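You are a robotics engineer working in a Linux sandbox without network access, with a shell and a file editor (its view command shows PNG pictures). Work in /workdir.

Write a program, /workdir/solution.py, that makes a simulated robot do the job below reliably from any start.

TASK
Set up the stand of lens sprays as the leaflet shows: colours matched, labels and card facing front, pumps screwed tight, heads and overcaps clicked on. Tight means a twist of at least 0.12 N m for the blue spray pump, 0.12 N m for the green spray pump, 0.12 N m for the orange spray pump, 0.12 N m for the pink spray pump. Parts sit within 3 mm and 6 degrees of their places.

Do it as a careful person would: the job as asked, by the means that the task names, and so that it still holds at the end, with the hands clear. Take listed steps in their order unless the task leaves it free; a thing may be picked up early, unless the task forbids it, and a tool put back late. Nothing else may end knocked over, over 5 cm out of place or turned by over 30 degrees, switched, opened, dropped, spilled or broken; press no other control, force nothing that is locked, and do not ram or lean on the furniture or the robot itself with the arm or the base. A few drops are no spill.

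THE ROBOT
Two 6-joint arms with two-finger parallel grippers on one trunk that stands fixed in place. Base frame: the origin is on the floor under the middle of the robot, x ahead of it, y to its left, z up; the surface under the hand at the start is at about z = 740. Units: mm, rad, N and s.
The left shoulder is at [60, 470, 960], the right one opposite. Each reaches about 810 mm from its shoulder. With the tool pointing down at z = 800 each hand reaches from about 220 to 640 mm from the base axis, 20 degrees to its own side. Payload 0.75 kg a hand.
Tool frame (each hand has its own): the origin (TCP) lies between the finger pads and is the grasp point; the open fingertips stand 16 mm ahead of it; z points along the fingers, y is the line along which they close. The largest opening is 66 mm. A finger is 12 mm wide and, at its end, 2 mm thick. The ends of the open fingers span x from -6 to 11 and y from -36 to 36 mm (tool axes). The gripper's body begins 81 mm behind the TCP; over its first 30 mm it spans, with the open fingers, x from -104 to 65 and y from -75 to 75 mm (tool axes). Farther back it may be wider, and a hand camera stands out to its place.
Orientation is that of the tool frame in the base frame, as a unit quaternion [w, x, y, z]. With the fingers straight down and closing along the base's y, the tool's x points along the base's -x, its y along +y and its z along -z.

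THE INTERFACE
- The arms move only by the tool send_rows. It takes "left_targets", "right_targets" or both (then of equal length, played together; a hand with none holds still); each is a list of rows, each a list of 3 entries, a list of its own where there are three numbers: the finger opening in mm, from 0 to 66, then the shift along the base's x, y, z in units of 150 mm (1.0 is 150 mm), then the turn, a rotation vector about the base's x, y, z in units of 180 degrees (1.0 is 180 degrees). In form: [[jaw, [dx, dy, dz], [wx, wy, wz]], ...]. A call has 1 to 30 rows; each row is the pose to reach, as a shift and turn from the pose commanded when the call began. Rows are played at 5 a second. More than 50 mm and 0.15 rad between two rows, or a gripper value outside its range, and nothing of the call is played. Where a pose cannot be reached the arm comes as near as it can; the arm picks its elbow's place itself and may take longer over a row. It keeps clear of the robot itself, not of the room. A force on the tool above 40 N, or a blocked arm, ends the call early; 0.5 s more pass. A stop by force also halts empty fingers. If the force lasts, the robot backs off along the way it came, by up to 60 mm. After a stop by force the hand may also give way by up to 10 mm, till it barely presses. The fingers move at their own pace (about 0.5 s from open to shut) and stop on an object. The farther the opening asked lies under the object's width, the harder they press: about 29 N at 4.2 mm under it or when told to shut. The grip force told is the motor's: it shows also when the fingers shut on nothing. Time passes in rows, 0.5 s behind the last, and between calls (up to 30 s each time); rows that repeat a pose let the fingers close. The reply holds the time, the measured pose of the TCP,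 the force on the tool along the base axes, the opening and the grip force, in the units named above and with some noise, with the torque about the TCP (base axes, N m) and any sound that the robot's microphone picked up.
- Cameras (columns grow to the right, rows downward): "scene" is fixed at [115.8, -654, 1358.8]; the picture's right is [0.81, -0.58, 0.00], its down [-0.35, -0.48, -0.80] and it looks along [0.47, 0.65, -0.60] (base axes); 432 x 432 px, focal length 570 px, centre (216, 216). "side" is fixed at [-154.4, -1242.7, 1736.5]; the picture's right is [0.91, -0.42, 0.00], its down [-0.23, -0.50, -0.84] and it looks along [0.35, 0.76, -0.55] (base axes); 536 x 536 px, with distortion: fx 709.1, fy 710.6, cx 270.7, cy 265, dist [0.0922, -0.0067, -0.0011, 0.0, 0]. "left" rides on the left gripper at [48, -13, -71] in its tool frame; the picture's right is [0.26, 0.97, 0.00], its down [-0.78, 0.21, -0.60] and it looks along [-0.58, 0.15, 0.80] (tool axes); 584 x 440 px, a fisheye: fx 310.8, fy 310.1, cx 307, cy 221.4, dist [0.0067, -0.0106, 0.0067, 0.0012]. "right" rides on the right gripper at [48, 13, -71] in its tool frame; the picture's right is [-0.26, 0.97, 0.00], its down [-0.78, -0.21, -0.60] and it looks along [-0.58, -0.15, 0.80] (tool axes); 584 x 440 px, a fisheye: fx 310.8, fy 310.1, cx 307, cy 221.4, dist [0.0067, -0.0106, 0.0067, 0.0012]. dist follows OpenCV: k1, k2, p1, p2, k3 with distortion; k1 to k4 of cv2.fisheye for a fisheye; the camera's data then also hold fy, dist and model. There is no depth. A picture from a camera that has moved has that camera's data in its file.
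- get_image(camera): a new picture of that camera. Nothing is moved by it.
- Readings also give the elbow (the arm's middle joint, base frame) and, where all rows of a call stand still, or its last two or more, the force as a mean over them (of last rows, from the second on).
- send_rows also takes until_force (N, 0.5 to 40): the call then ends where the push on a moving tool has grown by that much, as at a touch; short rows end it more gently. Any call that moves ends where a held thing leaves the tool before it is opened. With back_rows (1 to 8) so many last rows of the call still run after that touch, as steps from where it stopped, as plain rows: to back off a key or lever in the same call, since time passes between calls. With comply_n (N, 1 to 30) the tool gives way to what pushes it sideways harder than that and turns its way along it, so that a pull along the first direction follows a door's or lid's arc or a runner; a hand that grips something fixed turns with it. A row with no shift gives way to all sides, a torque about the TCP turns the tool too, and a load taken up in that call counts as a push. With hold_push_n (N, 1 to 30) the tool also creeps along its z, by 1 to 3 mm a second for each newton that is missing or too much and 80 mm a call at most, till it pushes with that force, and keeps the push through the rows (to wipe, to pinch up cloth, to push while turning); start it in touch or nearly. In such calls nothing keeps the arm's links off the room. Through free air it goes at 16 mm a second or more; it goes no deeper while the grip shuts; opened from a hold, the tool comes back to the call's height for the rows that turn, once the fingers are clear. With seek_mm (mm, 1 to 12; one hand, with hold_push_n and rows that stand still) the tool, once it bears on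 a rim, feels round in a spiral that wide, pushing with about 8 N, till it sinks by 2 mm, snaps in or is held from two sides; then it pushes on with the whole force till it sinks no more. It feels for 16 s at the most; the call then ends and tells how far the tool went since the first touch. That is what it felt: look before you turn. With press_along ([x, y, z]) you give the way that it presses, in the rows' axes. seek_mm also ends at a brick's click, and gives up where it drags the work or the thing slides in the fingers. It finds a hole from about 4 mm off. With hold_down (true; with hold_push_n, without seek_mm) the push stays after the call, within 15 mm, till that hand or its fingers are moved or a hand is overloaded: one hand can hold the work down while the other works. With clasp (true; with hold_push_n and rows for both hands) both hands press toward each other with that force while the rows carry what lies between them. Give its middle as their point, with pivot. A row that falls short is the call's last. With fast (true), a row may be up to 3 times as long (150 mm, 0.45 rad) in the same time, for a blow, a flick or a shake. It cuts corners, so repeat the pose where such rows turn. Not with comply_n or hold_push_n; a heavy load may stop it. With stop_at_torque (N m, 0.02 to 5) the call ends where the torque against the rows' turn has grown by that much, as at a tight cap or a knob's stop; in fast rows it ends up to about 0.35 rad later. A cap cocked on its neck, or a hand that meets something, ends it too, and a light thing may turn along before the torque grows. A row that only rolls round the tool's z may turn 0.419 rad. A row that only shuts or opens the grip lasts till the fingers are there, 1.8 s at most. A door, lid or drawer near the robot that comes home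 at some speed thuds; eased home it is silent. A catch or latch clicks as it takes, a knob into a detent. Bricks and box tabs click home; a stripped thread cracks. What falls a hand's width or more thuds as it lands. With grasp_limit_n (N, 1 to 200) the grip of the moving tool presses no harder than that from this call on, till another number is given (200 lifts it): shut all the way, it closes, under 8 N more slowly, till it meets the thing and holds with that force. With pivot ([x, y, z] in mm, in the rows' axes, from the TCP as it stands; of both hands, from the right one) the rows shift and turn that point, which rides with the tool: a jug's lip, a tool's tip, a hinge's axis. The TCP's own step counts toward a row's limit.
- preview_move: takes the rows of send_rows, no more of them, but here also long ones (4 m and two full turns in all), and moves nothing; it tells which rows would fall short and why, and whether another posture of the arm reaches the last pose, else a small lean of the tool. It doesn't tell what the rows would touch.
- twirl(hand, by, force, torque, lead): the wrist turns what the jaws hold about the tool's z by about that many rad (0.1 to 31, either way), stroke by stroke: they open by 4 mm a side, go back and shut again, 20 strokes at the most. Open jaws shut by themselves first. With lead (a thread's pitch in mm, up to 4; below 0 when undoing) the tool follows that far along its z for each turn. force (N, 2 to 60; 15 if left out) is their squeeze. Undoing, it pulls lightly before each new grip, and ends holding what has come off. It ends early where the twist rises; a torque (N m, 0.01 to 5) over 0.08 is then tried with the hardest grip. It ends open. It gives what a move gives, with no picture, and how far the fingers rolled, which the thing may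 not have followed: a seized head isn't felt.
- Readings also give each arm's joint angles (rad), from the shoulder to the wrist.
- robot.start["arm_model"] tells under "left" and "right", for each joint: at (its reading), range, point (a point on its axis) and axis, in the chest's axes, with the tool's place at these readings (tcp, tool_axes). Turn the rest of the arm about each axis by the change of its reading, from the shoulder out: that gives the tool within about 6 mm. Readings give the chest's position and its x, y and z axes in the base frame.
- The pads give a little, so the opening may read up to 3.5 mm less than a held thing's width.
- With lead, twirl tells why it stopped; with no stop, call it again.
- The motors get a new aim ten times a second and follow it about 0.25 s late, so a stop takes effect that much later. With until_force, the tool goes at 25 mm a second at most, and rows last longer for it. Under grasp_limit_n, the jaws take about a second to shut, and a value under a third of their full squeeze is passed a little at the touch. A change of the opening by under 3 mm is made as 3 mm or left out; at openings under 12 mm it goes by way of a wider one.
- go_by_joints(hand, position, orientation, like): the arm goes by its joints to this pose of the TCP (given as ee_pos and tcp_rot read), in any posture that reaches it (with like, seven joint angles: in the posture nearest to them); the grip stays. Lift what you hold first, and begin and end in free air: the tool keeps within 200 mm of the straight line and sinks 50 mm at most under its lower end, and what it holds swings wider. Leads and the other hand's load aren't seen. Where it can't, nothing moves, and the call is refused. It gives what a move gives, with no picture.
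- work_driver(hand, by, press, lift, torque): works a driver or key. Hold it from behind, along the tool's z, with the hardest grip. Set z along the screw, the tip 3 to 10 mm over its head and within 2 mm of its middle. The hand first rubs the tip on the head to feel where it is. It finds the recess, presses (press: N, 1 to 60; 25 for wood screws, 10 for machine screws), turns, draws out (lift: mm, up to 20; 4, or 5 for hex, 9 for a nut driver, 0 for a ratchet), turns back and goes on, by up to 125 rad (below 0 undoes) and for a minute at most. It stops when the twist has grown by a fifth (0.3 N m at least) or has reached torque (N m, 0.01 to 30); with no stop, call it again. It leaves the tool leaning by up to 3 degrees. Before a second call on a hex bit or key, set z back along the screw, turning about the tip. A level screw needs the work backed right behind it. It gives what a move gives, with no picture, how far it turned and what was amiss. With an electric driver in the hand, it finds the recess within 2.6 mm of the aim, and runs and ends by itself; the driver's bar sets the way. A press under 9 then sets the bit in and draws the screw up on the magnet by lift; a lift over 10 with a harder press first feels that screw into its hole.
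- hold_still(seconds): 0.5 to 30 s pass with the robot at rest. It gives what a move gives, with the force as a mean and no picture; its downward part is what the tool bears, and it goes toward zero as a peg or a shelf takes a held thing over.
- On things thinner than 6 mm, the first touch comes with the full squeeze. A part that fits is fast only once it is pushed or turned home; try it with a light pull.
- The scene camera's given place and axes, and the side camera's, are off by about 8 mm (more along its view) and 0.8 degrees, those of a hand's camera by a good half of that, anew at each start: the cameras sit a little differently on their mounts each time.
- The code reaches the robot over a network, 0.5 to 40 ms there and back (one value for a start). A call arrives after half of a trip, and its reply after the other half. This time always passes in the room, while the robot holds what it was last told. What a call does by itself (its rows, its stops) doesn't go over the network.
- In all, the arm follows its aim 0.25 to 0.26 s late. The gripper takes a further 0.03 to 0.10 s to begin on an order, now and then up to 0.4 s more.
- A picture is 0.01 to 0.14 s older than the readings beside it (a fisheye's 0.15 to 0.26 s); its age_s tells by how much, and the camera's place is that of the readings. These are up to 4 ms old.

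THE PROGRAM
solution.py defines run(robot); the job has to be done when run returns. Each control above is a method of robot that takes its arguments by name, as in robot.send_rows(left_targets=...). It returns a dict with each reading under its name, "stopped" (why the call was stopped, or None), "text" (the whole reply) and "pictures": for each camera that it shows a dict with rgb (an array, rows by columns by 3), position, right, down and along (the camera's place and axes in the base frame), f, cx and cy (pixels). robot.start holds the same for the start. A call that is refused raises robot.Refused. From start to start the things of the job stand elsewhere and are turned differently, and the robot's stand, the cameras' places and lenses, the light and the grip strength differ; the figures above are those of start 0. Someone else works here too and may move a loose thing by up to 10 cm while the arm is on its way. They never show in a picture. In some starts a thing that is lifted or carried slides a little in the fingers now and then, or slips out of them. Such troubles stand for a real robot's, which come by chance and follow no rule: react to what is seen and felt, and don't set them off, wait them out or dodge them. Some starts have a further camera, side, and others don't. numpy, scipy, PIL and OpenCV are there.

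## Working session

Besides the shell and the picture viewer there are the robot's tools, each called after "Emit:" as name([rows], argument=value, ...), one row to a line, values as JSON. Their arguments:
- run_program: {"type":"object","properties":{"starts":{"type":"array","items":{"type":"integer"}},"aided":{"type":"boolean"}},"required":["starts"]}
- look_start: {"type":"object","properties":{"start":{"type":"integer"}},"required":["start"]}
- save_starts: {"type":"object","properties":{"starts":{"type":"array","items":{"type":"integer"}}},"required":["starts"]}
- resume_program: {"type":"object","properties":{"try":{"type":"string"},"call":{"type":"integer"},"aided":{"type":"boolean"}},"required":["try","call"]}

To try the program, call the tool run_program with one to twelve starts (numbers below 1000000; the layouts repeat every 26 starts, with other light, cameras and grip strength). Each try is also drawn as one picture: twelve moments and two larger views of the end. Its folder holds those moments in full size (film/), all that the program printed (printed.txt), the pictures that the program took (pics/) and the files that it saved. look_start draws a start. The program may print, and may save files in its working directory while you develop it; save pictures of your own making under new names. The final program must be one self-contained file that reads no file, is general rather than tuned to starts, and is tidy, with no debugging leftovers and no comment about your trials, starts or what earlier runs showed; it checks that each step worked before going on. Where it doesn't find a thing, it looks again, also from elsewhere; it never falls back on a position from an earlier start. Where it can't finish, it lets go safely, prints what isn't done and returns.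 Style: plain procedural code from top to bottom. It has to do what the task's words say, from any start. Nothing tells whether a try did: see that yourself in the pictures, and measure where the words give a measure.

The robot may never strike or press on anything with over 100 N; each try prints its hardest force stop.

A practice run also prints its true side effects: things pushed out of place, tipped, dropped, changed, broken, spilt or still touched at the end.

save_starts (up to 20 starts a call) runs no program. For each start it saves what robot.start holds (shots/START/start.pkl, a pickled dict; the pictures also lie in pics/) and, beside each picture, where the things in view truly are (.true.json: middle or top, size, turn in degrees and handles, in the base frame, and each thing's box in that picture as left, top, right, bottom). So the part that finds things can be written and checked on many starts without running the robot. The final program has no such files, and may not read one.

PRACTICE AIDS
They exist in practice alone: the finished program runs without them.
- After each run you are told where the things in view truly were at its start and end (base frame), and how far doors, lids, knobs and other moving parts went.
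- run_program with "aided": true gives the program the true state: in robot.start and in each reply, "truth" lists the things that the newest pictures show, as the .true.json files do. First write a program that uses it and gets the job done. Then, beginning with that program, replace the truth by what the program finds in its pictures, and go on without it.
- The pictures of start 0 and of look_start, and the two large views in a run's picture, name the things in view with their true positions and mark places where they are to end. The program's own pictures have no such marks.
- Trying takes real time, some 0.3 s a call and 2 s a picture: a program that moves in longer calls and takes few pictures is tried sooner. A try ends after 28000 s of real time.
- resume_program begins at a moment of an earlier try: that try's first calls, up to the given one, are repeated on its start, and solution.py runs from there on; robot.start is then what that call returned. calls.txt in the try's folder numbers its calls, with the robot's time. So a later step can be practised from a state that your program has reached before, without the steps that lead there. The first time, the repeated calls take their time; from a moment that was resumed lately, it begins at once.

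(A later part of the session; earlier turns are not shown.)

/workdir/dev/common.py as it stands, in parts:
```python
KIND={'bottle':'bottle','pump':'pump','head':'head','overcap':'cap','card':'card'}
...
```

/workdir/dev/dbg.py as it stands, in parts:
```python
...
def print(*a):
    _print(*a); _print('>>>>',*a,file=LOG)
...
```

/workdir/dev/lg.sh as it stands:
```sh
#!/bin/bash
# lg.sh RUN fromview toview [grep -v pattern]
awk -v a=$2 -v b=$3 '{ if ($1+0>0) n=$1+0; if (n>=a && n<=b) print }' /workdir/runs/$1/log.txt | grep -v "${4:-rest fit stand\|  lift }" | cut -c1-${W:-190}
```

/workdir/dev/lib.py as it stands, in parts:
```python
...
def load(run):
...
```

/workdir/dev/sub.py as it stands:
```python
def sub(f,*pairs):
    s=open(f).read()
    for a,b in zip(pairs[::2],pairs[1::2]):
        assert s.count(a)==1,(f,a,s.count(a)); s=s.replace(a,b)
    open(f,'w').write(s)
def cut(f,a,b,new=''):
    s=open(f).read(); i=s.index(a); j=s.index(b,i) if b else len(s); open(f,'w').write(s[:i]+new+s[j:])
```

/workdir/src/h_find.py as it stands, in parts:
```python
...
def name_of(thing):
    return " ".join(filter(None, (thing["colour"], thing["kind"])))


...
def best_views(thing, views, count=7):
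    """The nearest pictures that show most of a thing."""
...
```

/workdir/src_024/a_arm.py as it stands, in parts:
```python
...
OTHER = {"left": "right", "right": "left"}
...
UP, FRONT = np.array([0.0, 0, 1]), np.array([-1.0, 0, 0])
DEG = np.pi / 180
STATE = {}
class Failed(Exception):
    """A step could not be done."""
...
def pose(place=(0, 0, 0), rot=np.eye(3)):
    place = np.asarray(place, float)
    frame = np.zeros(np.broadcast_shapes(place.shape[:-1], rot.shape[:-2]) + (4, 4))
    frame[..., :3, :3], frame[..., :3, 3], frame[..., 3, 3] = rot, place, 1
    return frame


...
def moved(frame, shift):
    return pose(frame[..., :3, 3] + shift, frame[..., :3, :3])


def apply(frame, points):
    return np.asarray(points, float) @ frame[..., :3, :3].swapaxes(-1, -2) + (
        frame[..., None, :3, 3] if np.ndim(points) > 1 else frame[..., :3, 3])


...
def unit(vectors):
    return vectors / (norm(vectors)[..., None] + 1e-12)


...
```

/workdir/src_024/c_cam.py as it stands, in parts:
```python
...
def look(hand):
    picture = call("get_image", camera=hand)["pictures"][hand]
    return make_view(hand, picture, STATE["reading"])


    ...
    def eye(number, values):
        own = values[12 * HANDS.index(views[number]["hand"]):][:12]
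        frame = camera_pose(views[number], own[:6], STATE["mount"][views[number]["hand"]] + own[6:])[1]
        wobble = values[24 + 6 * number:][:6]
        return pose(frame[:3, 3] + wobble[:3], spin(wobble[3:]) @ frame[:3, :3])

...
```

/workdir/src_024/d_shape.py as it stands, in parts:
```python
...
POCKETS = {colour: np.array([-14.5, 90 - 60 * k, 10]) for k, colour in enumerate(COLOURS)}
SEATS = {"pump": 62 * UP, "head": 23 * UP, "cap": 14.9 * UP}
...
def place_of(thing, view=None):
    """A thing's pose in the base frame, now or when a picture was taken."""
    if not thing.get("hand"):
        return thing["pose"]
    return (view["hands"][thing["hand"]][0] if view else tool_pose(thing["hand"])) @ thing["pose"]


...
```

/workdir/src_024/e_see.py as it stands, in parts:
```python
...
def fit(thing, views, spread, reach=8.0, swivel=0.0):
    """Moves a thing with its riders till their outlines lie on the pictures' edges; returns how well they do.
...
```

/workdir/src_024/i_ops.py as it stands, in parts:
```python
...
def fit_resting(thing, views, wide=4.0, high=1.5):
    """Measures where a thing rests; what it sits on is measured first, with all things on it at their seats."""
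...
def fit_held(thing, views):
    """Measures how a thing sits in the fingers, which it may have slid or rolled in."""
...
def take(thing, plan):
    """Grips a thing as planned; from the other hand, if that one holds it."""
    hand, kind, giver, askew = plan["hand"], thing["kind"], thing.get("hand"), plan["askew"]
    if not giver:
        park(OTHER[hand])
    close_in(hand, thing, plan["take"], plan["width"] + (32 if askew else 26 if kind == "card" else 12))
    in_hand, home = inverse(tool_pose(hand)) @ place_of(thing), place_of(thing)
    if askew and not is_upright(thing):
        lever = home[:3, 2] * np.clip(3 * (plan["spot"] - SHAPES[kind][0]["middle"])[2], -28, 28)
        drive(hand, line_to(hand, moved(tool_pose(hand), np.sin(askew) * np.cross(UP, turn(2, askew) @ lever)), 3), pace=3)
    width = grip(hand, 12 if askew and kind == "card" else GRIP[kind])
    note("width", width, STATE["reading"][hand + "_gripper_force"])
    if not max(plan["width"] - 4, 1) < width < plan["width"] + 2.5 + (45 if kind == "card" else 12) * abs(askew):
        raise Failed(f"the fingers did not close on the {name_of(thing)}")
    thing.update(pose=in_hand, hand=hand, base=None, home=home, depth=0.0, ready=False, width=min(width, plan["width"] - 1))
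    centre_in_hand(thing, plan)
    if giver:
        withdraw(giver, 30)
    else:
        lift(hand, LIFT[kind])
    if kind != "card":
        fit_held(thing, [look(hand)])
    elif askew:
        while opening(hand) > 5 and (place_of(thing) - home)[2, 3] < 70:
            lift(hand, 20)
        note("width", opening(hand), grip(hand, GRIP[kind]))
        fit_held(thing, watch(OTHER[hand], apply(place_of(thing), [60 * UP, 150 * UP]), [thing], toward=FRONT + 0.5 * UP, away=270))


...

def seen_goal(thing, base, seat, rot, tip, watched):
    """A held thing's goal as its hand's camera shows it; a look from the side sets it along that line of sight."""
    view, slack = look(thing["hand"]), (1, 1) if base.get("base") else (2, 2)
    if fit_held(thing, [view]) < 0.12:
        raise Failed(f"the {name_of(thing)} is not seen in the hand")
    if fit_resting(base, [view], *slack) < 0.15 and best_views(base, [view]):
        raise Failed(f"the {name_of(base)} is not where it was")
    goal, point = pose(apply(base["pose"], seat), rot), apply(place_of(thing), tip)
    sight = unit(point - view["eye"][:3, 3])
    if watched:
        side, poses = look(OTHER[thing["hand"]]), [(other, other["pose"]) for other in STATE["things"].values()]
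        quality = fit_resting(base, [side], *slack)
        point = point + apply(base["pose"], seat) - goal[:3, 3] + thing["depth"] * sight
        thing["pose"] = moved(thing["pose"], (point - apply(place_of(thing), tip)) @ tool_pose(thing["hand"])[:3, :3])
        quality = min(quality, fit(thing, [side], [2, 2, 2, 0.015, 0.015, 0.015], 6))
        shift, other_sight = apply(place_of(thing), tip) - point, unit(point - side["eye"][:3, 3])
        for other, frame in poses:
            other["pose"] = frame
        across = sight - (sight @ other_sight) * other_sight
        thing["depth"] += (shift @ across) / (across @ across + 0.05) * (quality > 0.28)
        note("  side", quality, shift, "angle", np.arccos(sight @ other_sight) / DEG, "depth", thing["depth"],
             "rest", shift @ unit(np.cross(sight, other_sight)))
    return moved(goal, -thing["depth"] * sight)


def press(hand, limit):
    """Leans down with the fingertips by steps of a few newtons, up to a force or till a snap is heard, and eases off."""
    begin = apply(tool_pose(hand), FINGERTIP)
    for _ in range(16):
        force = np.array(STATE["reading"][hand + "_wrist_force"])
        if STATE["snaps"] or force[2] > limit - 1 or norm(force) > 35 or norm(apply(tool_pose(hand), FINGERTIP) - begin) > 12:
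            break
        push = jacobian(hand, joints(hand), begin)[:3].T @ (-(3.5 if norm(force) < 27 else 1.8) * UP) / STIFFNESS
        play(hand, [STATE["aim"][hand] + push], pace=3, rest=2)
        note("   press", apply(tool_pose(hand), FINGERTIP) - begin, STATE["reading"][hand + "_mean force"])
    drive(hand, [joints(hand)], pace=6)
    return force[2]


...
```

```bash
cd /workdir && W=170 dev/lg.sh 024_start51 52 74 | grep -v "rest fit [gbop]\|press\|  lift" | head -70; echo =====;  W=170 dev/lg.sh 024_start51 108 135 | grep -v "rest fit [gbop]\|press\|  lift" | head -60
```

```text
  52 held fit green bottle [0.5  0.41 0.36 0.41 0.21 0.2  0.21 0.21] [ 1.49 -0.48 -0.21] [ 0.56  0.78 -0.11]
  53 held fit green bottle [0.47 0.39 0.32 0.32 0.18 0.15 0.16 0.15] [-0.45  0.01 -0.35] [ 0.21 -1.17  0.67]
  54 WATCHED True
  55 held fit green bottle [0.5  0.41 0.42 0.42 0.18 0.18 0.19 0.2 ] [ 0.76 -0.08 -0.24] [-0.07  0.83 -0.44]
  56   side 0.56 [ 0.83 -0.89 -1.44] angle 69.73 depth 1.86 rest 0.0
  56     desc (1.3)4.0/1.4 (1.1)4.0/2.5 (1.4)4.0/7.4 (0.8)0.0/-0.2 (0.7)0.0/-0.5 (2.9)0.0/0.7 (2.6)0.0/0.6 (1.5)0.0/0.0 (1.1)0.0/0.1 (1.0)0.0/-0.0 [-0.73 -0.6 ] 19.6 
  57 held fit green bottle [0.54 0.45 0.43 0.45 0.14 0.14 0.2  0.18] [-1.98 -0.55  0.79] [ 0.55 -2.46  0.35]
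  58   side 0.54 [-0.11 -0.45 -0.13] angle 66.58 depth 2.23 rest -0.1
  58   MISS green bottle [ 0.66 -2.62] 19.65 [-0.86 -0.6  -0.35]
  58     desc (2.7)0.0/0.8 [ 0.21 -0.31] 18.8 
  59 held fit green bottle [0.54 0.44 0.44 0.44 0.15 0.2  0.2  0.15] [-1.28 -0.8   0.4 ] [ 0.81 -1.35  0.22]
  60   side 0.54 [ 0.37 -0.24 -0.31] angle 66.63 depth 2.73 rest 0.16
  60   MISS green bottle [ 0.42 -3.14] 19.36 [-1.9  -0.77 -0.63]
  60     desc  [ 0.42 -3.14] 19.4 
  61 held fit green bottle [0.54 0.44 0.45 0.44 0.16 0.22 0.17 0.16] [-1.23 -0.72  0.72] [ 1.06 -1.17  0.17]
  62   side 0.53 [-0.76 -0.07  0.6 ] angle 66.84 depth 2.13 rest -0.26
  62   MISS green bottle [ 1.11 -3.02] 19.13 [-3.3  -1.06 -1.35]
  62     desc (2.3)4.0/2.4 (4.0)3.9/-0.4 (1.9)4.0/7.3 (3.4)0.0/-0.3 (1.5)0.0/-0.1 (0.6)0.0/1.7 [2.29 0.24] 19.3 
  63 held fit green bottle [0.56] [-1.74  0.4   1.09] [-0.25 -1.52  0.95]
  64   side 0.5 [-0.95 -1.88 -0.58] angle 64.08 depth 3.57 rest -0.76
  64   MISS green bottle [ 4.73 -1.1 ] 19.08 [-0.27 -1.87 -0.92]
  64     desc  [ 4.73 -1.1 ] 19.1 
  65 held fit green bottle [0.55 0.45 0.45 0.45 0.19 0.22 0.19 0.19] [-0.19  0.29  0.2 ] [-0.28  0.04  0.03]
  66   side 0.5 [-1.64 -1.19  1.34] angle 63.43 depth 2.99 rest -0.36
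  66   MISS green bottle [ 4.77 -1.11] 18.77 [-0.07 -2.03 -0.81]
  66     desc (4.9)4.0/0.2 (5.0)4.0/0.2 (2.7)4.0/-0.3 [ 5.07 -2.83] 18.8 STOP
  67 held fit green bottle [0.56 0.46 0.24 0.46 0.22 0.22 0.2  0.21] [-1.32  1.24  0.74] [-0.32 -1.43  1.59]
  68   side 0.48 [-0.12 -1.08  1.51] angle 63.25 depth 2.73 rest 0.95
  68   DOWN green bottle [ 5.94 -0.55 18.2 ] [-1.9, 2.2, 6.4]
  68     RUB 10 18.2 5.1,-0.7,17.9 1.9,1.0,17.5 -0.4,2.0,17.6 0.4,1.3,17.6 1.4,0.2,17.4 0.7,0.9,17.2 0.5,0.5,17.4 1.8,-1.3,17.4 1.9,-1.2,17.5 -0.9,0.9,16.9 -3.6,3.4,16.6 
  68     desc (4.9)4.0/-0.1 (3.8)4.0/-0.1 (1.6)4.0/0.1 [-1.7   0.46] 16.7 STOP
  69 held fit green bottle [0.3  0.27 0.22 0.22 0.22 0.21 0.23 0.23] [ 1.23  0.39 -0.34] [-0.74  2.62 -1.5 ]
  70   side 0.15 [ 2.08 -0.86  0.5 ] angle 63.38 depth 2.73 rest 2.12
  70   DOWN green bottle [-1.63 -1.08 17.14] [-6.6, 9.3, 13.8]
  70     desc (4.3)4.0/5.5 (2.6)4.0/-1.6 (1.4)4.0/1.2 (1.3)4.0/2.5 (2.7)4.0/8.5 (2.0)4.0/-1.3 (2.0)4.0/8.6 (5.0)0.0/-2.3 (1.2)3.0/3.1 (3.2)0.0/-1.4 (2.5)0.0/2.0 (1.1)0.0/
  71 held fit green bottle [0.34 0.49 0.24 0.26 0.19 0.23 0.15 0.17] [-8.9  -0.02  2.26] [  5.17 -10.25  12.39]
  72   side 0.58 [-1.68 -1.03 -0.06] angle 65.96 depth 2.93 rest -1.18
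  72   MISS green bottle [ 5.43 -2.57] 23.03 [ -5.15  -7.95 -13.4 ]
>>>> green bottle: the green bottle cannot be brought to its place as it is held
  72 TROUBLE stand_bottle 282
  74 held fit green bottle [0.65] [-0.12 -0.04  0.41] [ 0.15 -0.12  0.27]
>>>> green bottle: the green bottle cannot be brought to its place as it is held
  74 TROUBLE stand_bottle 287
=====
 108 held fit orange bottle [0.38 0.32] [0.17 0.63 0.67] [-0.63 -0.92  0.46]
 109 held fit orange bottle [0.6] [-0.18  0.24 -0.01] [-0.19  0.11 -0.04]
 110 WATCHED True
 111 held fit orange bottle [0.59] [ 0.58 -0.08 -0.29] [ 0.07  0.02 -0.12]
 112   side 0.21 [-0.11 -2.45 -0.56] angle 76.84 depth 0.0 rest 2.04
 112     desc (2.6)4.0/4.5 (1.4)4.0/1.9 (1.6)3.6/1.6 (2.2)2.0/2.3 (1.9)0.0/0.2 (0.5)0.0/-0.1 (1.1)0.0/0.1 [ 0.36 -0.22] 23.0 
 113 held fit orange bottle [0.57] [-0.38  0.    0.04] [-0.06 -0.01 -0.07]
 114   side 0.32 [ 1.95 -4.1   0.04] angle 73.96 depth -3.08 rest 1.77
 114   MISS orange bottle [-0.85 -4.37] 27.11 [-0.19  0.39  0.1 ]
 114     desc (3.4)3.6/2.9 (1.1)0.0/0.3 (0.8)0.0/0.1 [-0.13 -0.39] 23.8 
 115 held fit orange bottle [0.54 0.44] [ 0.51  0.23 -0.03] [-0.07  0.67  0.15]
 116   side 0.34 [-0.03 -0.51 -2.64] angle 73.81 depth -1.56 rest 1.79
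 116   MISS orange bottle [-0.94 -1.34] 22.53 [-0.41 -0.28 -0.11]
 116     desc (1.6)0.0/-0.0 (1.7)0.0/-0.7 (1.1)0.0/0.6 (2.0)0.0/0.2 (1.2)0.0/0.2 (1.0)0.0/0.2 (1.4)0.0/-0.2 [-0.75 -0.23] 22.3 
 117 held fit orange bottle [0.54 0.45] [ 0.16 -0.17 -0.31] [-0.04  0.44 -0.08]
 118   side 0.41 [ 0.17 -0.68 -2.43] angle 73.82 depth -0.34 rest 1.7
 118   MISS orange bottle [-0.57 -0.94] 21.65 [-0.22 -0.24  0.09]
 118     desc (1.1)0.0/0.0 (1.1)0.0/-0.6 (1.9)0.0/0.5 (1.8)0.0/-1.0 (1.9)0.0/0.3 (1.3)0.0/0.2 (0.9)0.0/0.1 (1.2)4.0/1.6 (2.5)4.0/4.0 (1.0)4.0/4.6 (0.5)4.0/2.6 (1.4)4.0/4.
 119 held fit orange bottle [0.54 0.44] [ 0.13 -0.05 -0.46] [ 0.23  0.27 -0.15]
 120   side 0.4 [-1.17 -0.36 -0.72] angle 69.02 depth 0.11 rest 1.26
 120   DOWN orange bottle [-0.16  1.65 -0.43] [-1.1, -1.8, 9.9]
 123 RESULT orange bottle [ 0.03 -0.79  0.87] -0.41 [0.7 0.6]
 123 MARK bottle_pink 497
 123 PLAN pink bottle ([('left', (50.0), [([100.0, 60.0], '', 0.0), ([-0.0, 60.0], '', 0.0)]), ('right', (50.0), [([-0.0, 60.0], '', 0.0), ([89.0, 60.0], '', 0.0)])], 0)
 126     desc (2.3)3.8/4.2 (1.5)0.0/1.4 (1.2)0.0/0.3 (1.1)0.0/0.4 [ 0.38 -0.08] -0.5 
 126 width 33.2 18.2
 127 held fit pink bottle [0.6] [-0.71 -0.21  0.56] [-0.08 -2.   -0.  ]
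 128 held fit pink bottle [0.4  0.33] [0.12 0.22 0.11] [-0.44 -0.65 -0.05]
 128     desc (3.2)3.0/2.9 (0.1)3.0/3.2 (2.5)0.0/-0.5 (0.1)1.7/1.7 (1.5)3.0/5.1 (1.5)3.0/0.7 (1.9)3.0/0.0 (2.0)3.0/0.2 [1.62 0.98] -0.0 STOP
 129 PLAN pink bottle ([('right', (50.0), [([-2.0, 60.0], '', 0.0), ([89.0, 60.0], '', 0.0)])], 0)
 132     desc (2.7)0.0/0.0 (1.0)0.0/0.0 (0.9)0.0/-0.4 (1.0)0.0/0.2 (1.2)0.0/0.6 (1.7)0.0/0.2 (1.8)0.0/0.1 [-1.02 -0.97] 0.1 
 132 width 33.5 18.7
 133 held fit pink bottle [0.42 0.33] [-0.97  0.29  0.14] [-0.19 -1.    0.35]
 134 held fit pink bottle [0.68] [ 0.39  0.18 -0.08] [0.07 0.24 0.24]
 135 WATCHED True
```

```bash
cd /workdir && W=150 dev/lg.sh 024_start51 133 150 zzz | grep -v "press\|  lift" | head -60; python3 dev/est.py 024_start51 bottle:pink 133 146 | cut -c1-200; cat dev/est.py; cat dev/rel.py
```

```text
 133 held fit pink bottle [0.42 0.33] [-0.97  0.29  0.14] [-0.19 -1.    0.35]
 134 held fit pink bottle [0.68] [ 0.39  0.18 -0.08] [0.07 0.24 0.24]
 134 rest fit stand 0.54 [-0.43 -4.87 -2.68] -0.32
 135 WATCHED True
 136 held fit pink bottle [0.64] [-0.01  0.15  0.02] [-0.17  0.01 -0.13]
 136 rest fit stand 0.51 [ 0.45 -0.25  1.04] 0.15
 137 rest fit stand 0.14 [ 2.68 -2.45  1.77] 0.23
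 137   side 0.14 [-0.93  2.51 -0.3 ] angle 84.1 depth 0.0 rest -0.85
 137     desc (0.7)4.0/0.8 (0.6)4.0/2.7 (1.4)4.0/5.2 (2.8)0.0/3.5 (2.1)0.0/-0.3 (1.1)0.0/-0.6 (1.8)0.0/0.2 (1.5)0.0/0.6 (2.4)0.0/-1.0 (1.2)0.0/1.0 [-0
 138 held fit pink bottle [0.62] [-0.28 -0.12  0.18] [-0.18 -0.17 -0.24]
 138 rest fit stand 0.48 [-1.6   1.05 -3.12] 0.79
 139 rest fit stand 0.15 [1.57 3.38 2.49] -0.47
 139   side 0.15 [ 0.55 -3.05 -1.5 ] angle 80.63 depth 0.0 rest 2.3
 139   MISS pink bottle [-0.58 -2.04] 23.23 [-0.34  0.57  0.47]
 139     desc (2.1)0.0/-0.8 (2.3)0.0/0.1 [ 0.31 -0.13] 23.9 
 140 held fit pink bottle [0.61] [ 0.46  0.3  -0.2 ] [-0.    0.14 -0.01]
 140 rest fit stand 0.48 [1.23 0.62 0.77] -0.49
 141 rest fit stand 0.27 [-0.23  4.9   1.27] 0.08
 141   side 0.27 [ 1.52 -4.49  0.18] angle 79.74 depth 0.0 rest 1.75
 141   MISS pink bottle [ 0.18 -1.1 ] 21.87 [ 0.01  0.36 -0.05]
 141     desc (1.1)0.0/0.4 (0.6)0.0/-0.2 (0.6)0.0/-0.2 (1.1)0.0/0.0 (0.8)0.0/0.0 (0.6)0.0/0.0 (0.6)0.0/0.9 (0.8)4.0/0.0 (0.9)4.0/-0.0 (0.4)4.0/1.1 [-0
 142 held fit pink bottle [0.59] [ 1.33 -0.52 -1.15] [ 0.25  2.15 -0.26]
 142 rest fit stand 0.5 [ 0.64  1.28 -0.76] -0.09
 143 rest fit stand 0.27 [-0.66  3.59  1.25] -0.0
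 143   side 0.27 [ 2.33 -3.31  0.34] angle 78.99 depth 0.0 rest 0.44
 143   DOWN pink bottle [-0.17 -0.4  20.35] [-5.0, -0.9, 8.2]
 143     RUB 16 20.3 -0.3,-0.2,20.4 -0.3,0.4,20.3 -0.4,0.4,20.3 -0.5,0.4,20.3 -0.8,0.1,20.3 -0.8,-0.1,20.3 -0.9,-0.2,20.3 -0.7,0.0,20.3 -0.1,0.4,20.4 
 143     desc (2.4)4.0/0.2 (2.7)4.0/2.1 (5.4)4.0/2.9 (8.6)4.0/2.7 (11.0)4.0/2.0 (12.6)4.0/10.4 (10.8)3.5/0.9 (9.7)2.6/0.5 (9.9)2.1/0.1 (9.7)2.0/0.2 (9
 143   DOWN pink bottle [-1.08  9.81 -4.59] [-9.1, -1.2, 20.8]
 143     desc (1.6)4.0/2.3 (0.9)4.0/-0.4 (0.1)4.0/2.6 (0.3)4.0/5.2 (3.1)0.0/2.1 (1.4)0.0/-0.1 (0.8)0.0/-0.5 (1.2)0.0/0.1 (0.5)0.0/2.9 [-1.95 -1.49] 19
 144 held fit pink bottle [0.1  0.16] [ 6.27 -0.26 -6.04] [ 0.68 10.25 -0.08]
 144 rest fit stand 0.32 [-1.94 -2.08 -2.67] 0.46
 145 rest fit stand 0.26 [ 1.51 -2.52  2.19] 0.11
 145   side 0.19 [ 0.97  2.33 -0.75] angle 81.36 depth 0.0 rest -1.67
 145   MISS pink bottle [-1.89 -8.3 ] 23.14 [-10.62   0.31  -0.45]
 145     desc (2.5)4.0/3.0 (0.9)4.0/4.7 (0.8)3.2/3.9 (2.8)0.0/-0.3 (0.5)0.0/0.0 (0.5)0.0/-0.1 [-0.19  0.15] 23.1 
 146 held fit pink bottle [0.2  0.16] [ 0.47 -0.06  0.02] [-0.1   0.35 -0.21]
 146 rest fit stand 0.45 [-0.79 -1.97  1.89] -0.31
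 147 rest fit stand 0.32 [ 2.56 -0.62  2.04] 0.06
 147   side 0.21 [0.5  0.2  0.18] angle 85.73 depth 0.0 rest -0.52
 147   MISS pink bottle [2.27 2.1 ] 19.66 [-0.3  -0.41  0.23]
 147     desc (3.1)0.0/2.4 [0.36 1.78] 17.3 
 148 held fit pink bottle [0.2  0.16] [ 0.17  0.11 -0.69] [0.19 0.99 0.09]
 148 rest fit stand 0.49 [-0.56 -0.79 -0.71] -0.05
 149 rest fit stand 0.3 [3.54 0.24 0.54] 0.61
 149   side 0.24 [1.46 2.   1.09] angle 85.2 depth 0.0 rest -2.59
 149   MISS pink bottle [0.63 1.88] 18.07 [-1.37 -0.33  0.23]
 149     desc (1.7)4.0/1.6 (2.4)4.0/1.7 (1.2)4.0/5.5 (1.8)4.0/1.8 (1.2)4.0/2.6 (2.0)4.0/1.6 (3.4)4.0/1.6 [0.17 4.8 ] 1.7 STOP
 150 held fit pink bottle [0.23 0.17] [-0.17  0.03 -0.85] [-0.06 -0.31  0.06]
 150 rest fit stand 0.37 [ 1.08  0.31 -0.7 ] -0.16
133 r pbot est [380.    1.2 826.1] err [-1.   0.2  1.1] yaw 178 tilt 0
134 r pbot est [ 510.8 -203.6  841.1] err [-2.2 -2.6  0.1] yaw -91 tilt 1
135 l pbot est [ 508.3 -180.7  829.8] err [-1.7 -2.7 -0.2] yaw -90 tilt 1
136 r pbot est [ 508.3 -180.7  829.8] err [-1.7 -2.7 -0.2] yaw -90 tilt 1
137 l pbot est [ 508.2 -180.6  829.8] err [-1.8 -2.6 -0.2] yaw -90 tilt 1
138 r pbot est [ 508.5 -180.9  817.7] err [-2.5 -2.9 -0.3] yaw -90 tilt 1
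139 l pbot est [ 508.6 -180.7  817.7] err [-2.4 -2.7 -0.3] yaw -90 tilt 1
140 r pbot est [ 509.7 -178.9  818.4] err [-2.3 -2.9 -0.6] yaw -90 tilt 1
141 l pbot est [ 509.4 -179.4  818.4] err [-1.6 -3.4  0.4] yaw -90 tilt 1
142 r pbot est [ 508.5 -176.1  816.4] err [-2.5 -3.1 -0.6] yaw -91 tilt 3
143 l pbot est [ 508.8 -176.4  816.7] err [-2.2 -3.4 -0.3] yaw -91 tilt 3
144 r pbot est [ 507.1 -178.6  815.6] err [-1.9 -1.6 -8.4] yaw -91 tilt 42
145 l pbot est [ 506.9 -180.5  816.9] err [-2.1 -3.5 -7.1] yaw -91 tilt 42
146 r pbot est [ 508.4 -178.9  817.5] err [-2.6 -2.9 -7.5] yaw -91 tilt 32
# est.py RUN kind:colour,kind:colour from to : estimated minus true middle
exec(open('/workdir/dev/lib.py').read())
run=sys.argv[1]; keys=[tuple(k.split(':')) for k in sys.argv[2].split(',')]; a,b=map(int,sys.argv[3:5])
V,_=load(run); cz={'bottle':37,'pump':-10,'head':7,'cap':13.5,'card':85}
for i in range(a,b+1):
    v=V[i-1]; nxt=V[min(i,len(V)-1)]; out=[]
    for k,c in keys:
        t=v['things'].get((k,c or None))
        tr=[x for x in v['truth'] or [] if KIND.get(x['name'].split()[-1])==k and (not c or x['name'].startswith(c))]
        if t is None: out.append('-'); continue
        m=apply(place_of(t,v),cz[k]*UP)
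        out.append('%s%s est %s'%(c[:1],k[:3],m.round(1))+(' err %s yaw %d tilt %d'%((m-tr[0]['centre']).round(1),tr[0]['yaw'],tr[0]['tilt']) if tr else ''))
    print(i,v['hand'][0],' | '.join(out))
import pickle,sys,glob,re
import numpy as np
for d in sorted(glob.glob(f'/workdir/runs/{sys.argv[1]}_*')):
    V=sum([pickle.load(open(f,'rb')) for f in sorted(glob.glob(d+'/v0*.pkl'))],[]); L=open(d+'/log.txt').read().split('\n')
    def tr(i,col,kind):
        t=[x for x in V[i-1]['truth'] or [] if x['name'].startswith(col) and x['name'].endswith(kind)]
        return t[0] if t else None
    for l in L:
        m=re.match(r'\s*(\d+)\s+DOWN (\w+) cap (.*)',l)
        if m:
            i=int(m[1]); c=m[2]; out=[]
            for j in (i,i+1):
                t=tr(j,c,'overcap'); p=tr(j,c,'pump')
                if t and p: out.append('%s y%d t%d'%((np.array(t['centre'])-p['centre']-(0,0,39)).astype(int),t['yaw'],t['tilt']))
            print(d[-2:],i,c,m[3],' -> '.join(out))
```

```bash
cd /workdir/src && cat > /tmp/e1.py <<'EOF'
exec(open('/workdir/dev/sub.py').read())
cut('i_ops.py','def seen_goal(','def press(hand',"""def look_from_side(thing, base, seat, tip, sight):
    \"\"\"Measures with the other hand's camera by how much the holding hand's camera errs, mostly along its line of sight.\"\"\"
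    side, poses = look(OTHER[thing["hand"]]), [(other, other["pose"]) for other in STATE["things"].values()]
    point, place, in_stand = apply(place_of(thing), tip), apply(base["pose"], seat), not base.get("base")
    quality = fit_resting(base, [side], *((5, 2.5) if in_stand else (1, 1)))
    common = apply(base["pose"], seat) - place
    thing["pose"] = moved(thing["pose"], (common + thing["error"]) @ tool_pose(thing["hand"])[:3, :3])
    quality = min(quality, fit(thing, [side], np.repeat([3.5 if in_stand else 2, 0.015], 3), 10 if in_stand else 6))
    shift, other_sight = apply(place_of(thing), tip) - point - common, unit(point - side["eye"][:3, 3])
    for other, frame in poses:
        other["pose"] = frame
    if quality > 0.28:
        own = (0.5 if in_stand else 0.05) * np.eye(3) + 16 * np.outer(sight, sight)
        thing["error"] = own @ np.linalg.solve(own + 0.5 * np.eye(3) + 16 * np.outer(other_sight, other_sight), shift)
    note("  side", quality, shift, "angle", np.arccos(sight @ other_sight) / DEG, "error", thing["error"])


def seen_goal(thing, base, seat, rot, tip, watched):
    \"\"\"A held thing's goal as the cameras show it.\"\"\"
    view = look(thing["hand"])
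    if fit_held(thing, [view]) < 0.17:
        raise Failed(f"the {name_of(thing)} is not seen in the hand")
    if fit_resting(base, [view], *((1, 1) if base.get("base") else (2, 2))) < 0.15 and best_views(base, [view]):
        raise Failed(f"the {name_of(base)} is not where it was")
    if watched:
        look_from_side(thing, base, seat, tip, unit(apply(place_of(thing), tip) - view["eye"][:3, 3]))
    return pose(apply(base["pose"], seat) - thing["error"], rot)


""")
sub('i_ops.py','depth=0.0, ready','error=np.zeros(3), ready')
EOF
python3 /tmp/e1.py; cat > /workdir/dev/sidetest.py <<'EOF'
# sidetest.py NNN kind [starts]: replay seen_goal, compare with truth
exec(open('/workdir/dev/lib.py').read())
import copy,re
new=seen_goal
src=open('/workdir/src_024/i_ops.py').read(); exec(src[src.index('def seen_goal('):src.index('def press(hand')]); old=seen_goal
kind=sys.argv[2]; cz={'bottle':37,'pump':-10,'head':7,'cap':13.5}[kind]
NOTES=[]
def note(*a): NOTES.append(a)
for d in sorted(glob.glob(f'/workdir/runs/{sys.argv[1]}_*')):
    run=d.split('/')[-1]
    if sys.argv[3:] and run.split('start')[1] not in sys.argv[3:]: continue
    V,_=load(run); L=open(d+'/log.txt').read().split('\n'); seqs=[]; cur=None
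    for l in L:
        m=re.match(r'\s*(\d+) held fit (\w+) (\w+)',l)
        if m: who=(m[3],m[2])
        if 'WATCHED True' in l: seqs.append((who,[]))
        m=re.match(r'\s*(\d+)\s+side ',l)
        if m: seqs[-1][1].append(int(m[1])-1)
    for who,idx in seqs:
        if who[0]!=kind or not idx: continue
        def tr(i,k=kind):
            t=[x for x in V[i]['truth'] or [] if x['name'].startswith(who[1]) and KIND.get(x['name'].split()[-1])==k]
            return np.array(t[0]['centre'],float) if t else None
        fin=tr(idx[-1]+2)
        idx=idx[:3]; out=[]
        for f in (old,new):
            T=STATE['things']=copy.deepcopy(V[idx[0]-1]['things']); th=T[who]; th['error']=np.zeros(3); th['depth']=0.
            base=T['stand',None] if kind=='bottle' else T['bottle' if kind=='pump' else 'pump',who[1]]
            seat=POCKETS[who[1]] if kind=='bottle' else SEATS[kind]; s=''
            for i in idx:
                Q=[V[i-1],V[i]]; look=lambda h:Q.pop(0)
                tool_pose=lambda h,r=None:V[i]['hands'][h][0]; opening=lambda h:V[i]['hands'][h][1]
                try: g=f(th,base,seat,np.eye(3),0*UP,True)
                except Failed: s+=' F'; continue
                q=[n for n in NOTES if n[0]=='  side'][-1][1]
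                e=apply(place_of(th),cz*UP)-g[:3,3]-cz*UP-(tr(i)-fin) if fin is not None and tr(i) is not None else np.full(3,np.nan)
                s+=' %.2f(%4.1f %4.1f %4.1f)'%(q,*e)
            out.append(s.ljust(63))
        print(run[-2:],who[1][0],*out,sep='|',flush=True)
EOF
cd /workdir; time python3 dev/sidetest.py 024 bottle
```

```text
26|b| 0.59( 0.2  0.3 -2.0) 0.58(-0.4 -0.5 -1.8) 0.56( 0.9  0.3 -2.8)| 0.59( 0.0  0.4 -2.1) 0.58(-0.3 -0.6 -1.7) 0.56( 0.8  0.1 -3.0)
26|o| 0.60( 1.1  0.4 -2.0) 0.57( 1.3 -3.2 -1.2) 0.38( 1.4 -0.4 -2.8)| 0.60( 1.1  0.3 -2.1) 0.56( 1.4 -3.0 -1.1) 0.46(-0.5 -0.6 -0.9)
26|p| 0.40( 0.3 -0.4 -2.4) 0.38(-0.5  0.7 -2.9) 0.35( 0.2 -0.0 -1.9)| 0.40( 0.4 -0.5 -2.4) 0.38(-0.2  0.6 -2.7) 0.35( 0.1 -0.2 -1.6)
26|g| 0.30( 0.7 -0.5 -0.7) 0.30( 0.7 -1.8 -1.6) 0.27(-0.8  0.3 -3.5)| 0.31( 0.4 -0.6 -2.3) 0.30( 0.3 -1.6 -2.7) 0.27(-1.2  0.5 -4.7)
32|b| 0.51(-0.4 -1.0 -2.0) 0.51(-0.5 -1.5 -1.8) 0.44( 0.3 -0.3 -2.9)| 0.51(-0.5 -1.0 -2.1) 0.51(-0.6 -1.6 -1.8) 0.43( 0.2 -0.4 -3.1)
32|g| 0.39( 2.1  0.3 -3.7) 0.34( 2.8 -0.2 -3.7) 0.14( 1.2  0.6 -3.8)| 0.39( 2.3  0.4 -3.6) 0.34( 2.5 -0.2 -4.1) 0.15( 1.0  0.7 -4.2)
32|o| 0.38( 1.0  2.3 -2.0) 0.38( 1.2 -0.2 -3.3) 0.37( 0.6  1.8 -1.6)| 0.38( 0.8  2.2 -2.4) 0.38( 1.1 -0.2 -3.2) 0.37( 0.2  1.8 -1.7)
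32|p| 0.29( 2.5  1.3 -1.8) 0.26( 2.6 -0.2 -2.1) 0.33( 1.1  1.7 -0.2)| 0.34(-1.2  1.3  0.7) 0.33(-0.3  0.0  0.4) 0.33(-0.9  1.7  1.1)
35|b| 0.64( 2.1 -0.0 -2.5) 0.61( 1.9 -0.3 -1.8) 0.58( 2.4 -0.4 -2.2)| 0.64( 1.9  0.2 -2.6) 0.61( 1.7 -0.1 -1.9) 0.58( 2.1 -0.4 -2.6)
35|g| 0.53( 2.3 -0.7 -1.8) 0.51( 2.3 -0.6 -1.1) 0.54( 2.1 -0.9 -1.2)| 0.53( 2.1 -0.5 -1.9) 0.51( 2.1 -0.3 -1.2) 0.54( 1.7 -0.7 -1.7)
35|o| 0.36( 1.4 -0.1 -3.6) 0.37(-0.3  1.5 -1.6) 0.38( 0.2  1.9 -0.8)| 0.36( 1.7  0.5 -3.1) 0.37(-0.4  1.3 -1.6) 0.38( 0.1  1.7 -1.0)
35|p| 0.41( 0.6  0.6 -2.6) 0.37( 1.2  0.7 -1.9) 0.35( 0.7 -0.0 -2.2)| 0.41( 0.5  0.6 -2.7) 0.37( 1.1  0.7 -1.8) 0.35( 0.3 -0.0 -2.5)
36|b| 0.56( 1.8 -1.2 -2.6) 0.54( 1.3 -2.7 -1.7) 0.48( 0.7 -0.9 -1.9)| 0.56( 2.0 -1.1 -2.5) 0.54( 1.5 -2.6 -1.6) 0.46( 0.9 -0.9 -2.0)
36|g| 0.50( 1.1  0.7 -2.0) 0.50( 0.3  0.3 -0.8) 0.38( 1.0 -0.5 -1.9)| 0.50( 1.1  0.8 -2.1) 0.50( 0.2  0.4 -0.9) 0.29( 0.8  0.1 -1.5)
36|o| 0.44(-0.1 -0.3 -2.1) 0.44(-1.1  0.3 -2.8) 0.37(-0.4 -1.3 -2.4)| 0.44(-0.4 -0.4 -2.3) 0.44(-0.9  0.2 -2.5) 0.39(-2.3 -1.0 -1.3)
36|p| 0.36( 0.1 -0.2 -0.9) 0.35(-0.8 -0.6 -1.4) 0.32(-0.3 -1.0 -2.6)| 0.36(-0.0 -0.3 -1.0) 0.35(-0.6 -0.3 -1.1) 0.32( 0.0 -0.6 -2.3)
38|b| 0.60( 2.3  1.5 -1.6) 0.56( 1.4  1.3 -1.1) 0.46( 2.2  0.0 -1.6)| 0.60( 2.2  1.2 -2.0) 0.56( 1.3  1.1 -1.3) 0.41( 2.3  1.6 -3.1)
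38|g| 0.55( 2.8  2.2 -1.1) 0.54( 1.0  2.3 -1.1) 0.44( 0.2  1.4 -2.4)| 0.55( 2.4  1.9 -1.4) 0.51( 0.8  3.0 -2.3) 0.45( 0.3  1.5 -2.3)
38|o| 0.49( 0.8  0.5 -0.9) 0.48( 0.6  0.2 -0.9) 0.46( 0.5  0.3 -2.2)| 0.49( 0.6  0.3 -1.1) 0.48( 0.4  0.1 -1.1) 0.46( 0.5  0.5 -2.2)
38|p| 0.32( 1.8  0.6 -1.5) 0.33( 1.6  0.7 -1.9) 0.33( 2.4  0.9 -1.6)| 0.33( 1.7  0.6 -1.7) 0.33( 0.8  1.0 -0.1) 0.33( 2.1  0.9 -1.7)
41|b| 0.68(-0.5 -0.1 -1.7) 0.56( 0.2 -2.0 -0.9) 0.53( 0.4 -0.6 -1.6)| 0.68(-0.4 -0.0 -1.6) 0.56( 0.2 -1.9 -0.9) 0.53( 0.2 -0.8 -1.9)
41|g| 0.45( 0.5  0.5 -2.1) 0.34( 0.8  0.4 -2.1) 0.28( 1.9 -0.3 -3.7)| 0.45( 0.3  0.4 -2.4) 0.34( 0.5  0.3 -2.5) 0.28( 1.7 -0.3 -4.2)
41|o| 0.35( 0.7  0.4  0.1) 0.38( 0.2  0.8  0.9) 0.18(-1.8 -0.2  0.3)| 0.35( 0.4  0.3  0.0) 0.38( 0.0  0.6  0.7) 0.17(-2.0 -0.3  0.1)
41|p| 0.35( 2.3  1.0 -0.6) 0.34( 0.2  1.1 -0.4) 0.35( 1.3  1.0 -0.1)| 0.34( 1.9  1.0 -0.7) 0.34( 0.3  1.0 -0.2) 0.34( 1.1  0.9 -0.1)
44|b| 0.49( 2.0 -1.5 -1.7) 0.61( 2.4 -1.1 -1.5) 0.53( 0.5 -0.9 -1.7)| 0.50( 2.2 -1.4 -1.7) 0.60( 2.3 -1.2 -1.5) 0.54( 0.5 -1.0 -2.0)
44|o| 0.41(-0.1  0.6 -2.8) 0.40(-0.6  0.6 -3.4) 0.40(-0.1  1.5 -2.4)| 0.41(-0.2  0.6 -2.9) 0.40(-0.3  0.6 -3.3) 0.40(-0.2  1.5 -2.4)
44|p| 0.47( 1.4  1.2 -2.2) 0.46(-0.1  0.5 -1.3) 0.45(-0.7  0.7 -2.0)| 0.47( 1.3  1.1 -2.3) 0.46(-0.1  0.6 -1.3) 0.45(-0.3  1.1 -1.6)
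44|g| 0.35( 1.1 -0.0 -2.3) 0.33( 1.2  1.0 -0.9) 0.32( 1.3  1.1 -1.5)| 0.36( 1.0  0.0 -2.3) 0.33( 1.0  0.4 -0.8) 0.32( 1.1  0.2 -1.5)
45|b| 0.52( 2.4 -0.9 -2.4) 0.64( 2.4 -1.1 -2.3) 0.49( 2.3 -0.7 -2.7)| 0.53( 2.7 -0.9 -2.4) 0.64( 2.4 -1.1 -2.2) 0.49( 2.4 -0.7 -2.7)
45|g| 0.55( 1.9  0.7 -1.4) 0.56( 1.3 -0.2 -1.7) 0.45( 1.6 -0.3 -1.8)| 0.55( 1.7  0.6 -1.5) 0.56( 1.1 -0.2 -1.8) 0.46( 1.5 -0.4 -1.9)
45|o| 0.21( 2.1  1.5 -1.9) 0.21( 1.3  0.0 -1.6) 0.06( 1.1  0.9 -1.8)| 0.35( 2.1  1.6 -1.4) 0.38( 2.0  0.0 -1.9) 0.04( 1.8  0.9 -2.1)
45|p| 0.21( 3.4  1.8 -1.2) 0.23( 2.9  2.0 -0.7) 0.24( 1.3  1.0 -1.9)| 0.32( 2.3  1.9  0.2) 0.31( 2.0  2.4  2.0) 0.27( 0.3  1.4  0.8)
46|b| 0.50( 2.4 -0.9 -3.3) 0.57( 1.8 -1.6 -2.5) 0.57( 2.2 -0.6 -3.0)| 0.52( 2.7 -0.8 -3.3) 0.57( 1.8 -1.7 -2.4) 0.57( 2.2 -0.6 -3.0)
46|o| 0.55( 1.7 -1.2 -2.1) 0.55( 1.4 -0.9 -2.9) 0.40(-0.4 -0.9 -1.8)| 0.55( 1.7 -1.2 -2.1) 0.48( 1.4 -0.9 -2.9) 0.38( 2.0 -1.3 -6.4)
46|p| 0.50(-0.1 -0.6 -2.8) 0.55( 1.3 -0.4 -2.3) 0.50( 0.5 -1.2 -2.2)| 0.50(-0.1 -0.7 -3.0) 0.55( 1.2 -0.6 -2.6) 0.50( 0.4 -1.4 -2.4)
46|g| 0.39(-0.3 -0.6 -2.1) 0.37( 0.1 -0.6 -1.4) 0.35( 0.9 -3.1  2.3)| 0.39(-0.4 -0.5 -2.1) 0.37(-0.0 -0.5 -1.4) 0.35(-0.2 -2.0  1.1)
47|b| 0.60( 2.1  0.0 -2.1) 0.59( 2.4  0.2 -2.3) 0.54( 2.3  0.2 -1.8)| 0.60( 2.0  0.1 -2.1) 0.59( 2.4  0.2 -2.2) 0.56( 2.1  0.2 -2.2)
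47|o| 0.49(-0.0  1.9 -1.2) 0.48( 0.5  1.4 -1.8) 0.45(-0.0  1.4 -2.1)| 0.49(-0.2  1.8 -1.4) 0.48( 0.4  1.3 -1.8) 0.45( 0.1  1.6 -2.0)
47|p| 0.40( 3.3  0.7 -1.2) 0.40( 3.3  0.9 -1.6) 0.39(-0.2  0.7 -1.8)| 0.40( 3.2  0.6 -1.3) 0.39( 3.3  0.9 -1.6) 0.39(-0.2  1.0 -1.8)
47|g| 0.39( 0.5 -0.3 -1.9) 0.37( 0.0  0.1 -1.2) 0.37(-0.0 -0.1 -0.9)| 0.39( 0.6 -0.3 -1.9) 0.37( 0.1  0.2 -1.2) 0.37(-0.0  0.0 -0.9)
49|b| 0.55( 1.9 -0.7 -2.0) 0.56( 1.3 -0.4 -1.8) 0.53( 1.3 -0.8 -1.6)| 0.55( 1.8 -0.8 -2.0) 0.56( 1.4 -0.6 -1.7) 0.54( 1.4 -1.1 -1.7)
49|g| 0.63( 0.9 -0.6 -2.2) 0.48( 1.0 -0.4 -3.3) 0.46( 0.7 -0.7 -3.2)| 0.63( 0.9 -0.6 -2.3) 0.48( 1.1 -0.4 -3.2) 0.47( 0.9 -0.6 -3.0)
49|o| 0.49( 1.7  0.9 -1.2) 0.48( 1.9  1.5  0.4) 0.47(-0.1  1.0 -1.2)| 0.49( 1.6  0.8 -1.3) 0.48( 1.6  1.2  0.0) 0.47( 0.3  1.4 -0.7)
49|p| 0.46( 1.4 -1.1 -1.0) 0.44(-0.7  0.8 -0.8) 0.42( 1.2  0.1 -1.2)| 0.46( 1.3 -1.2 -1.0) 0.44(-0.6  0.4 -0.5) 0.44( 1.1 -0.3 -1.2)
51|b| 0.61( 2.1 -2.3 -2.1) 0.61( 1.9 -1.8 -1.6) 0.42( 2.0 -1.6 -2.9)| 0.61( 2.0 -2.3 -2.2) 0.61( 1.8 -1.7 -1.7) 0.45( 2.0 -1.9 -3.0)
51|g| 0.56(-16.9 25.6 41.6) 0.54(-16.7 25.0 41.7) 0.52(-17.1 24.2 42.3)| 0.56(-16.9 25.6 41.6) 0.54(-16.8 24.9 41.7) 0.51(-17.1 24.1 42.3)
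51|g| 0.49( 1.5 -1.1 -3.2) 0.48( 0.8 -0.7 -1.6) 0.48( 1.5  0.7 -1.8)| 0.49( 1.6 -0.9 -3.0) 0.48( 0.7  0.3 -3.0) 0.48( 1.0  0.4 -2.6)
51|o| 0.21( 1.2  6.5 -1.5) 0.32( 0.9  2.6  2.1) 0.33( 0.4  2.3  0.4)| 0.42(-0.3  2.3  0.7) 0.41(-0.1  1.7  0.2) 0.41(-0.2  1.4 -0.3)
51|p| 0.14(-0.2 -31.7 56.7) 0.15(-0.5 -32.5 59.3) 0.27(-0.2 -34.0 57.9)| 0.35(-1.9 -35.6 58.5) 0.30(-2.2 -36.0 60.8) 0.34(-1.7 -36.9 58.9)
51|p| 0.10( 0.5  6.1 -2.1) 0.12( 0.1  6.2 -1.5) 0.06(-1.0  6.0 -0.4)| 0.11( 0.5  6.1 -2.1) 0.15( 0.1  6.2 -1.5) 0.06(-1.0  6.0 -0.4)
real	2m24.554s
user	2m24.100s
sys	0m0.455s
```

```bash
cd /workdir && cat dev/ov.py; python3 dev/ov.py 024_start51:111,113,136,138 stand,bottle
```

```text
# ov.py RUN:i,j,k ... keys
exec(open('/workdir/dev/lib.py').read())
ims=[]; keys=sys.argv[-1].split(',')
for spec in sys.argv[1:-1]:
    run,lst=spec.split(':'); V,_=load(run)
    for i in map(int,lst.split(',')):
        im=overlay(V[i-1],keys); cv2.putText(im,f'{run.split("t")[-1]} {i} {V[i-1]["hand"]}',(2,14),0,.5,(255,255,0)); ims.append(im)
grid(ims,2 if len(ims)<5 else 3)
```

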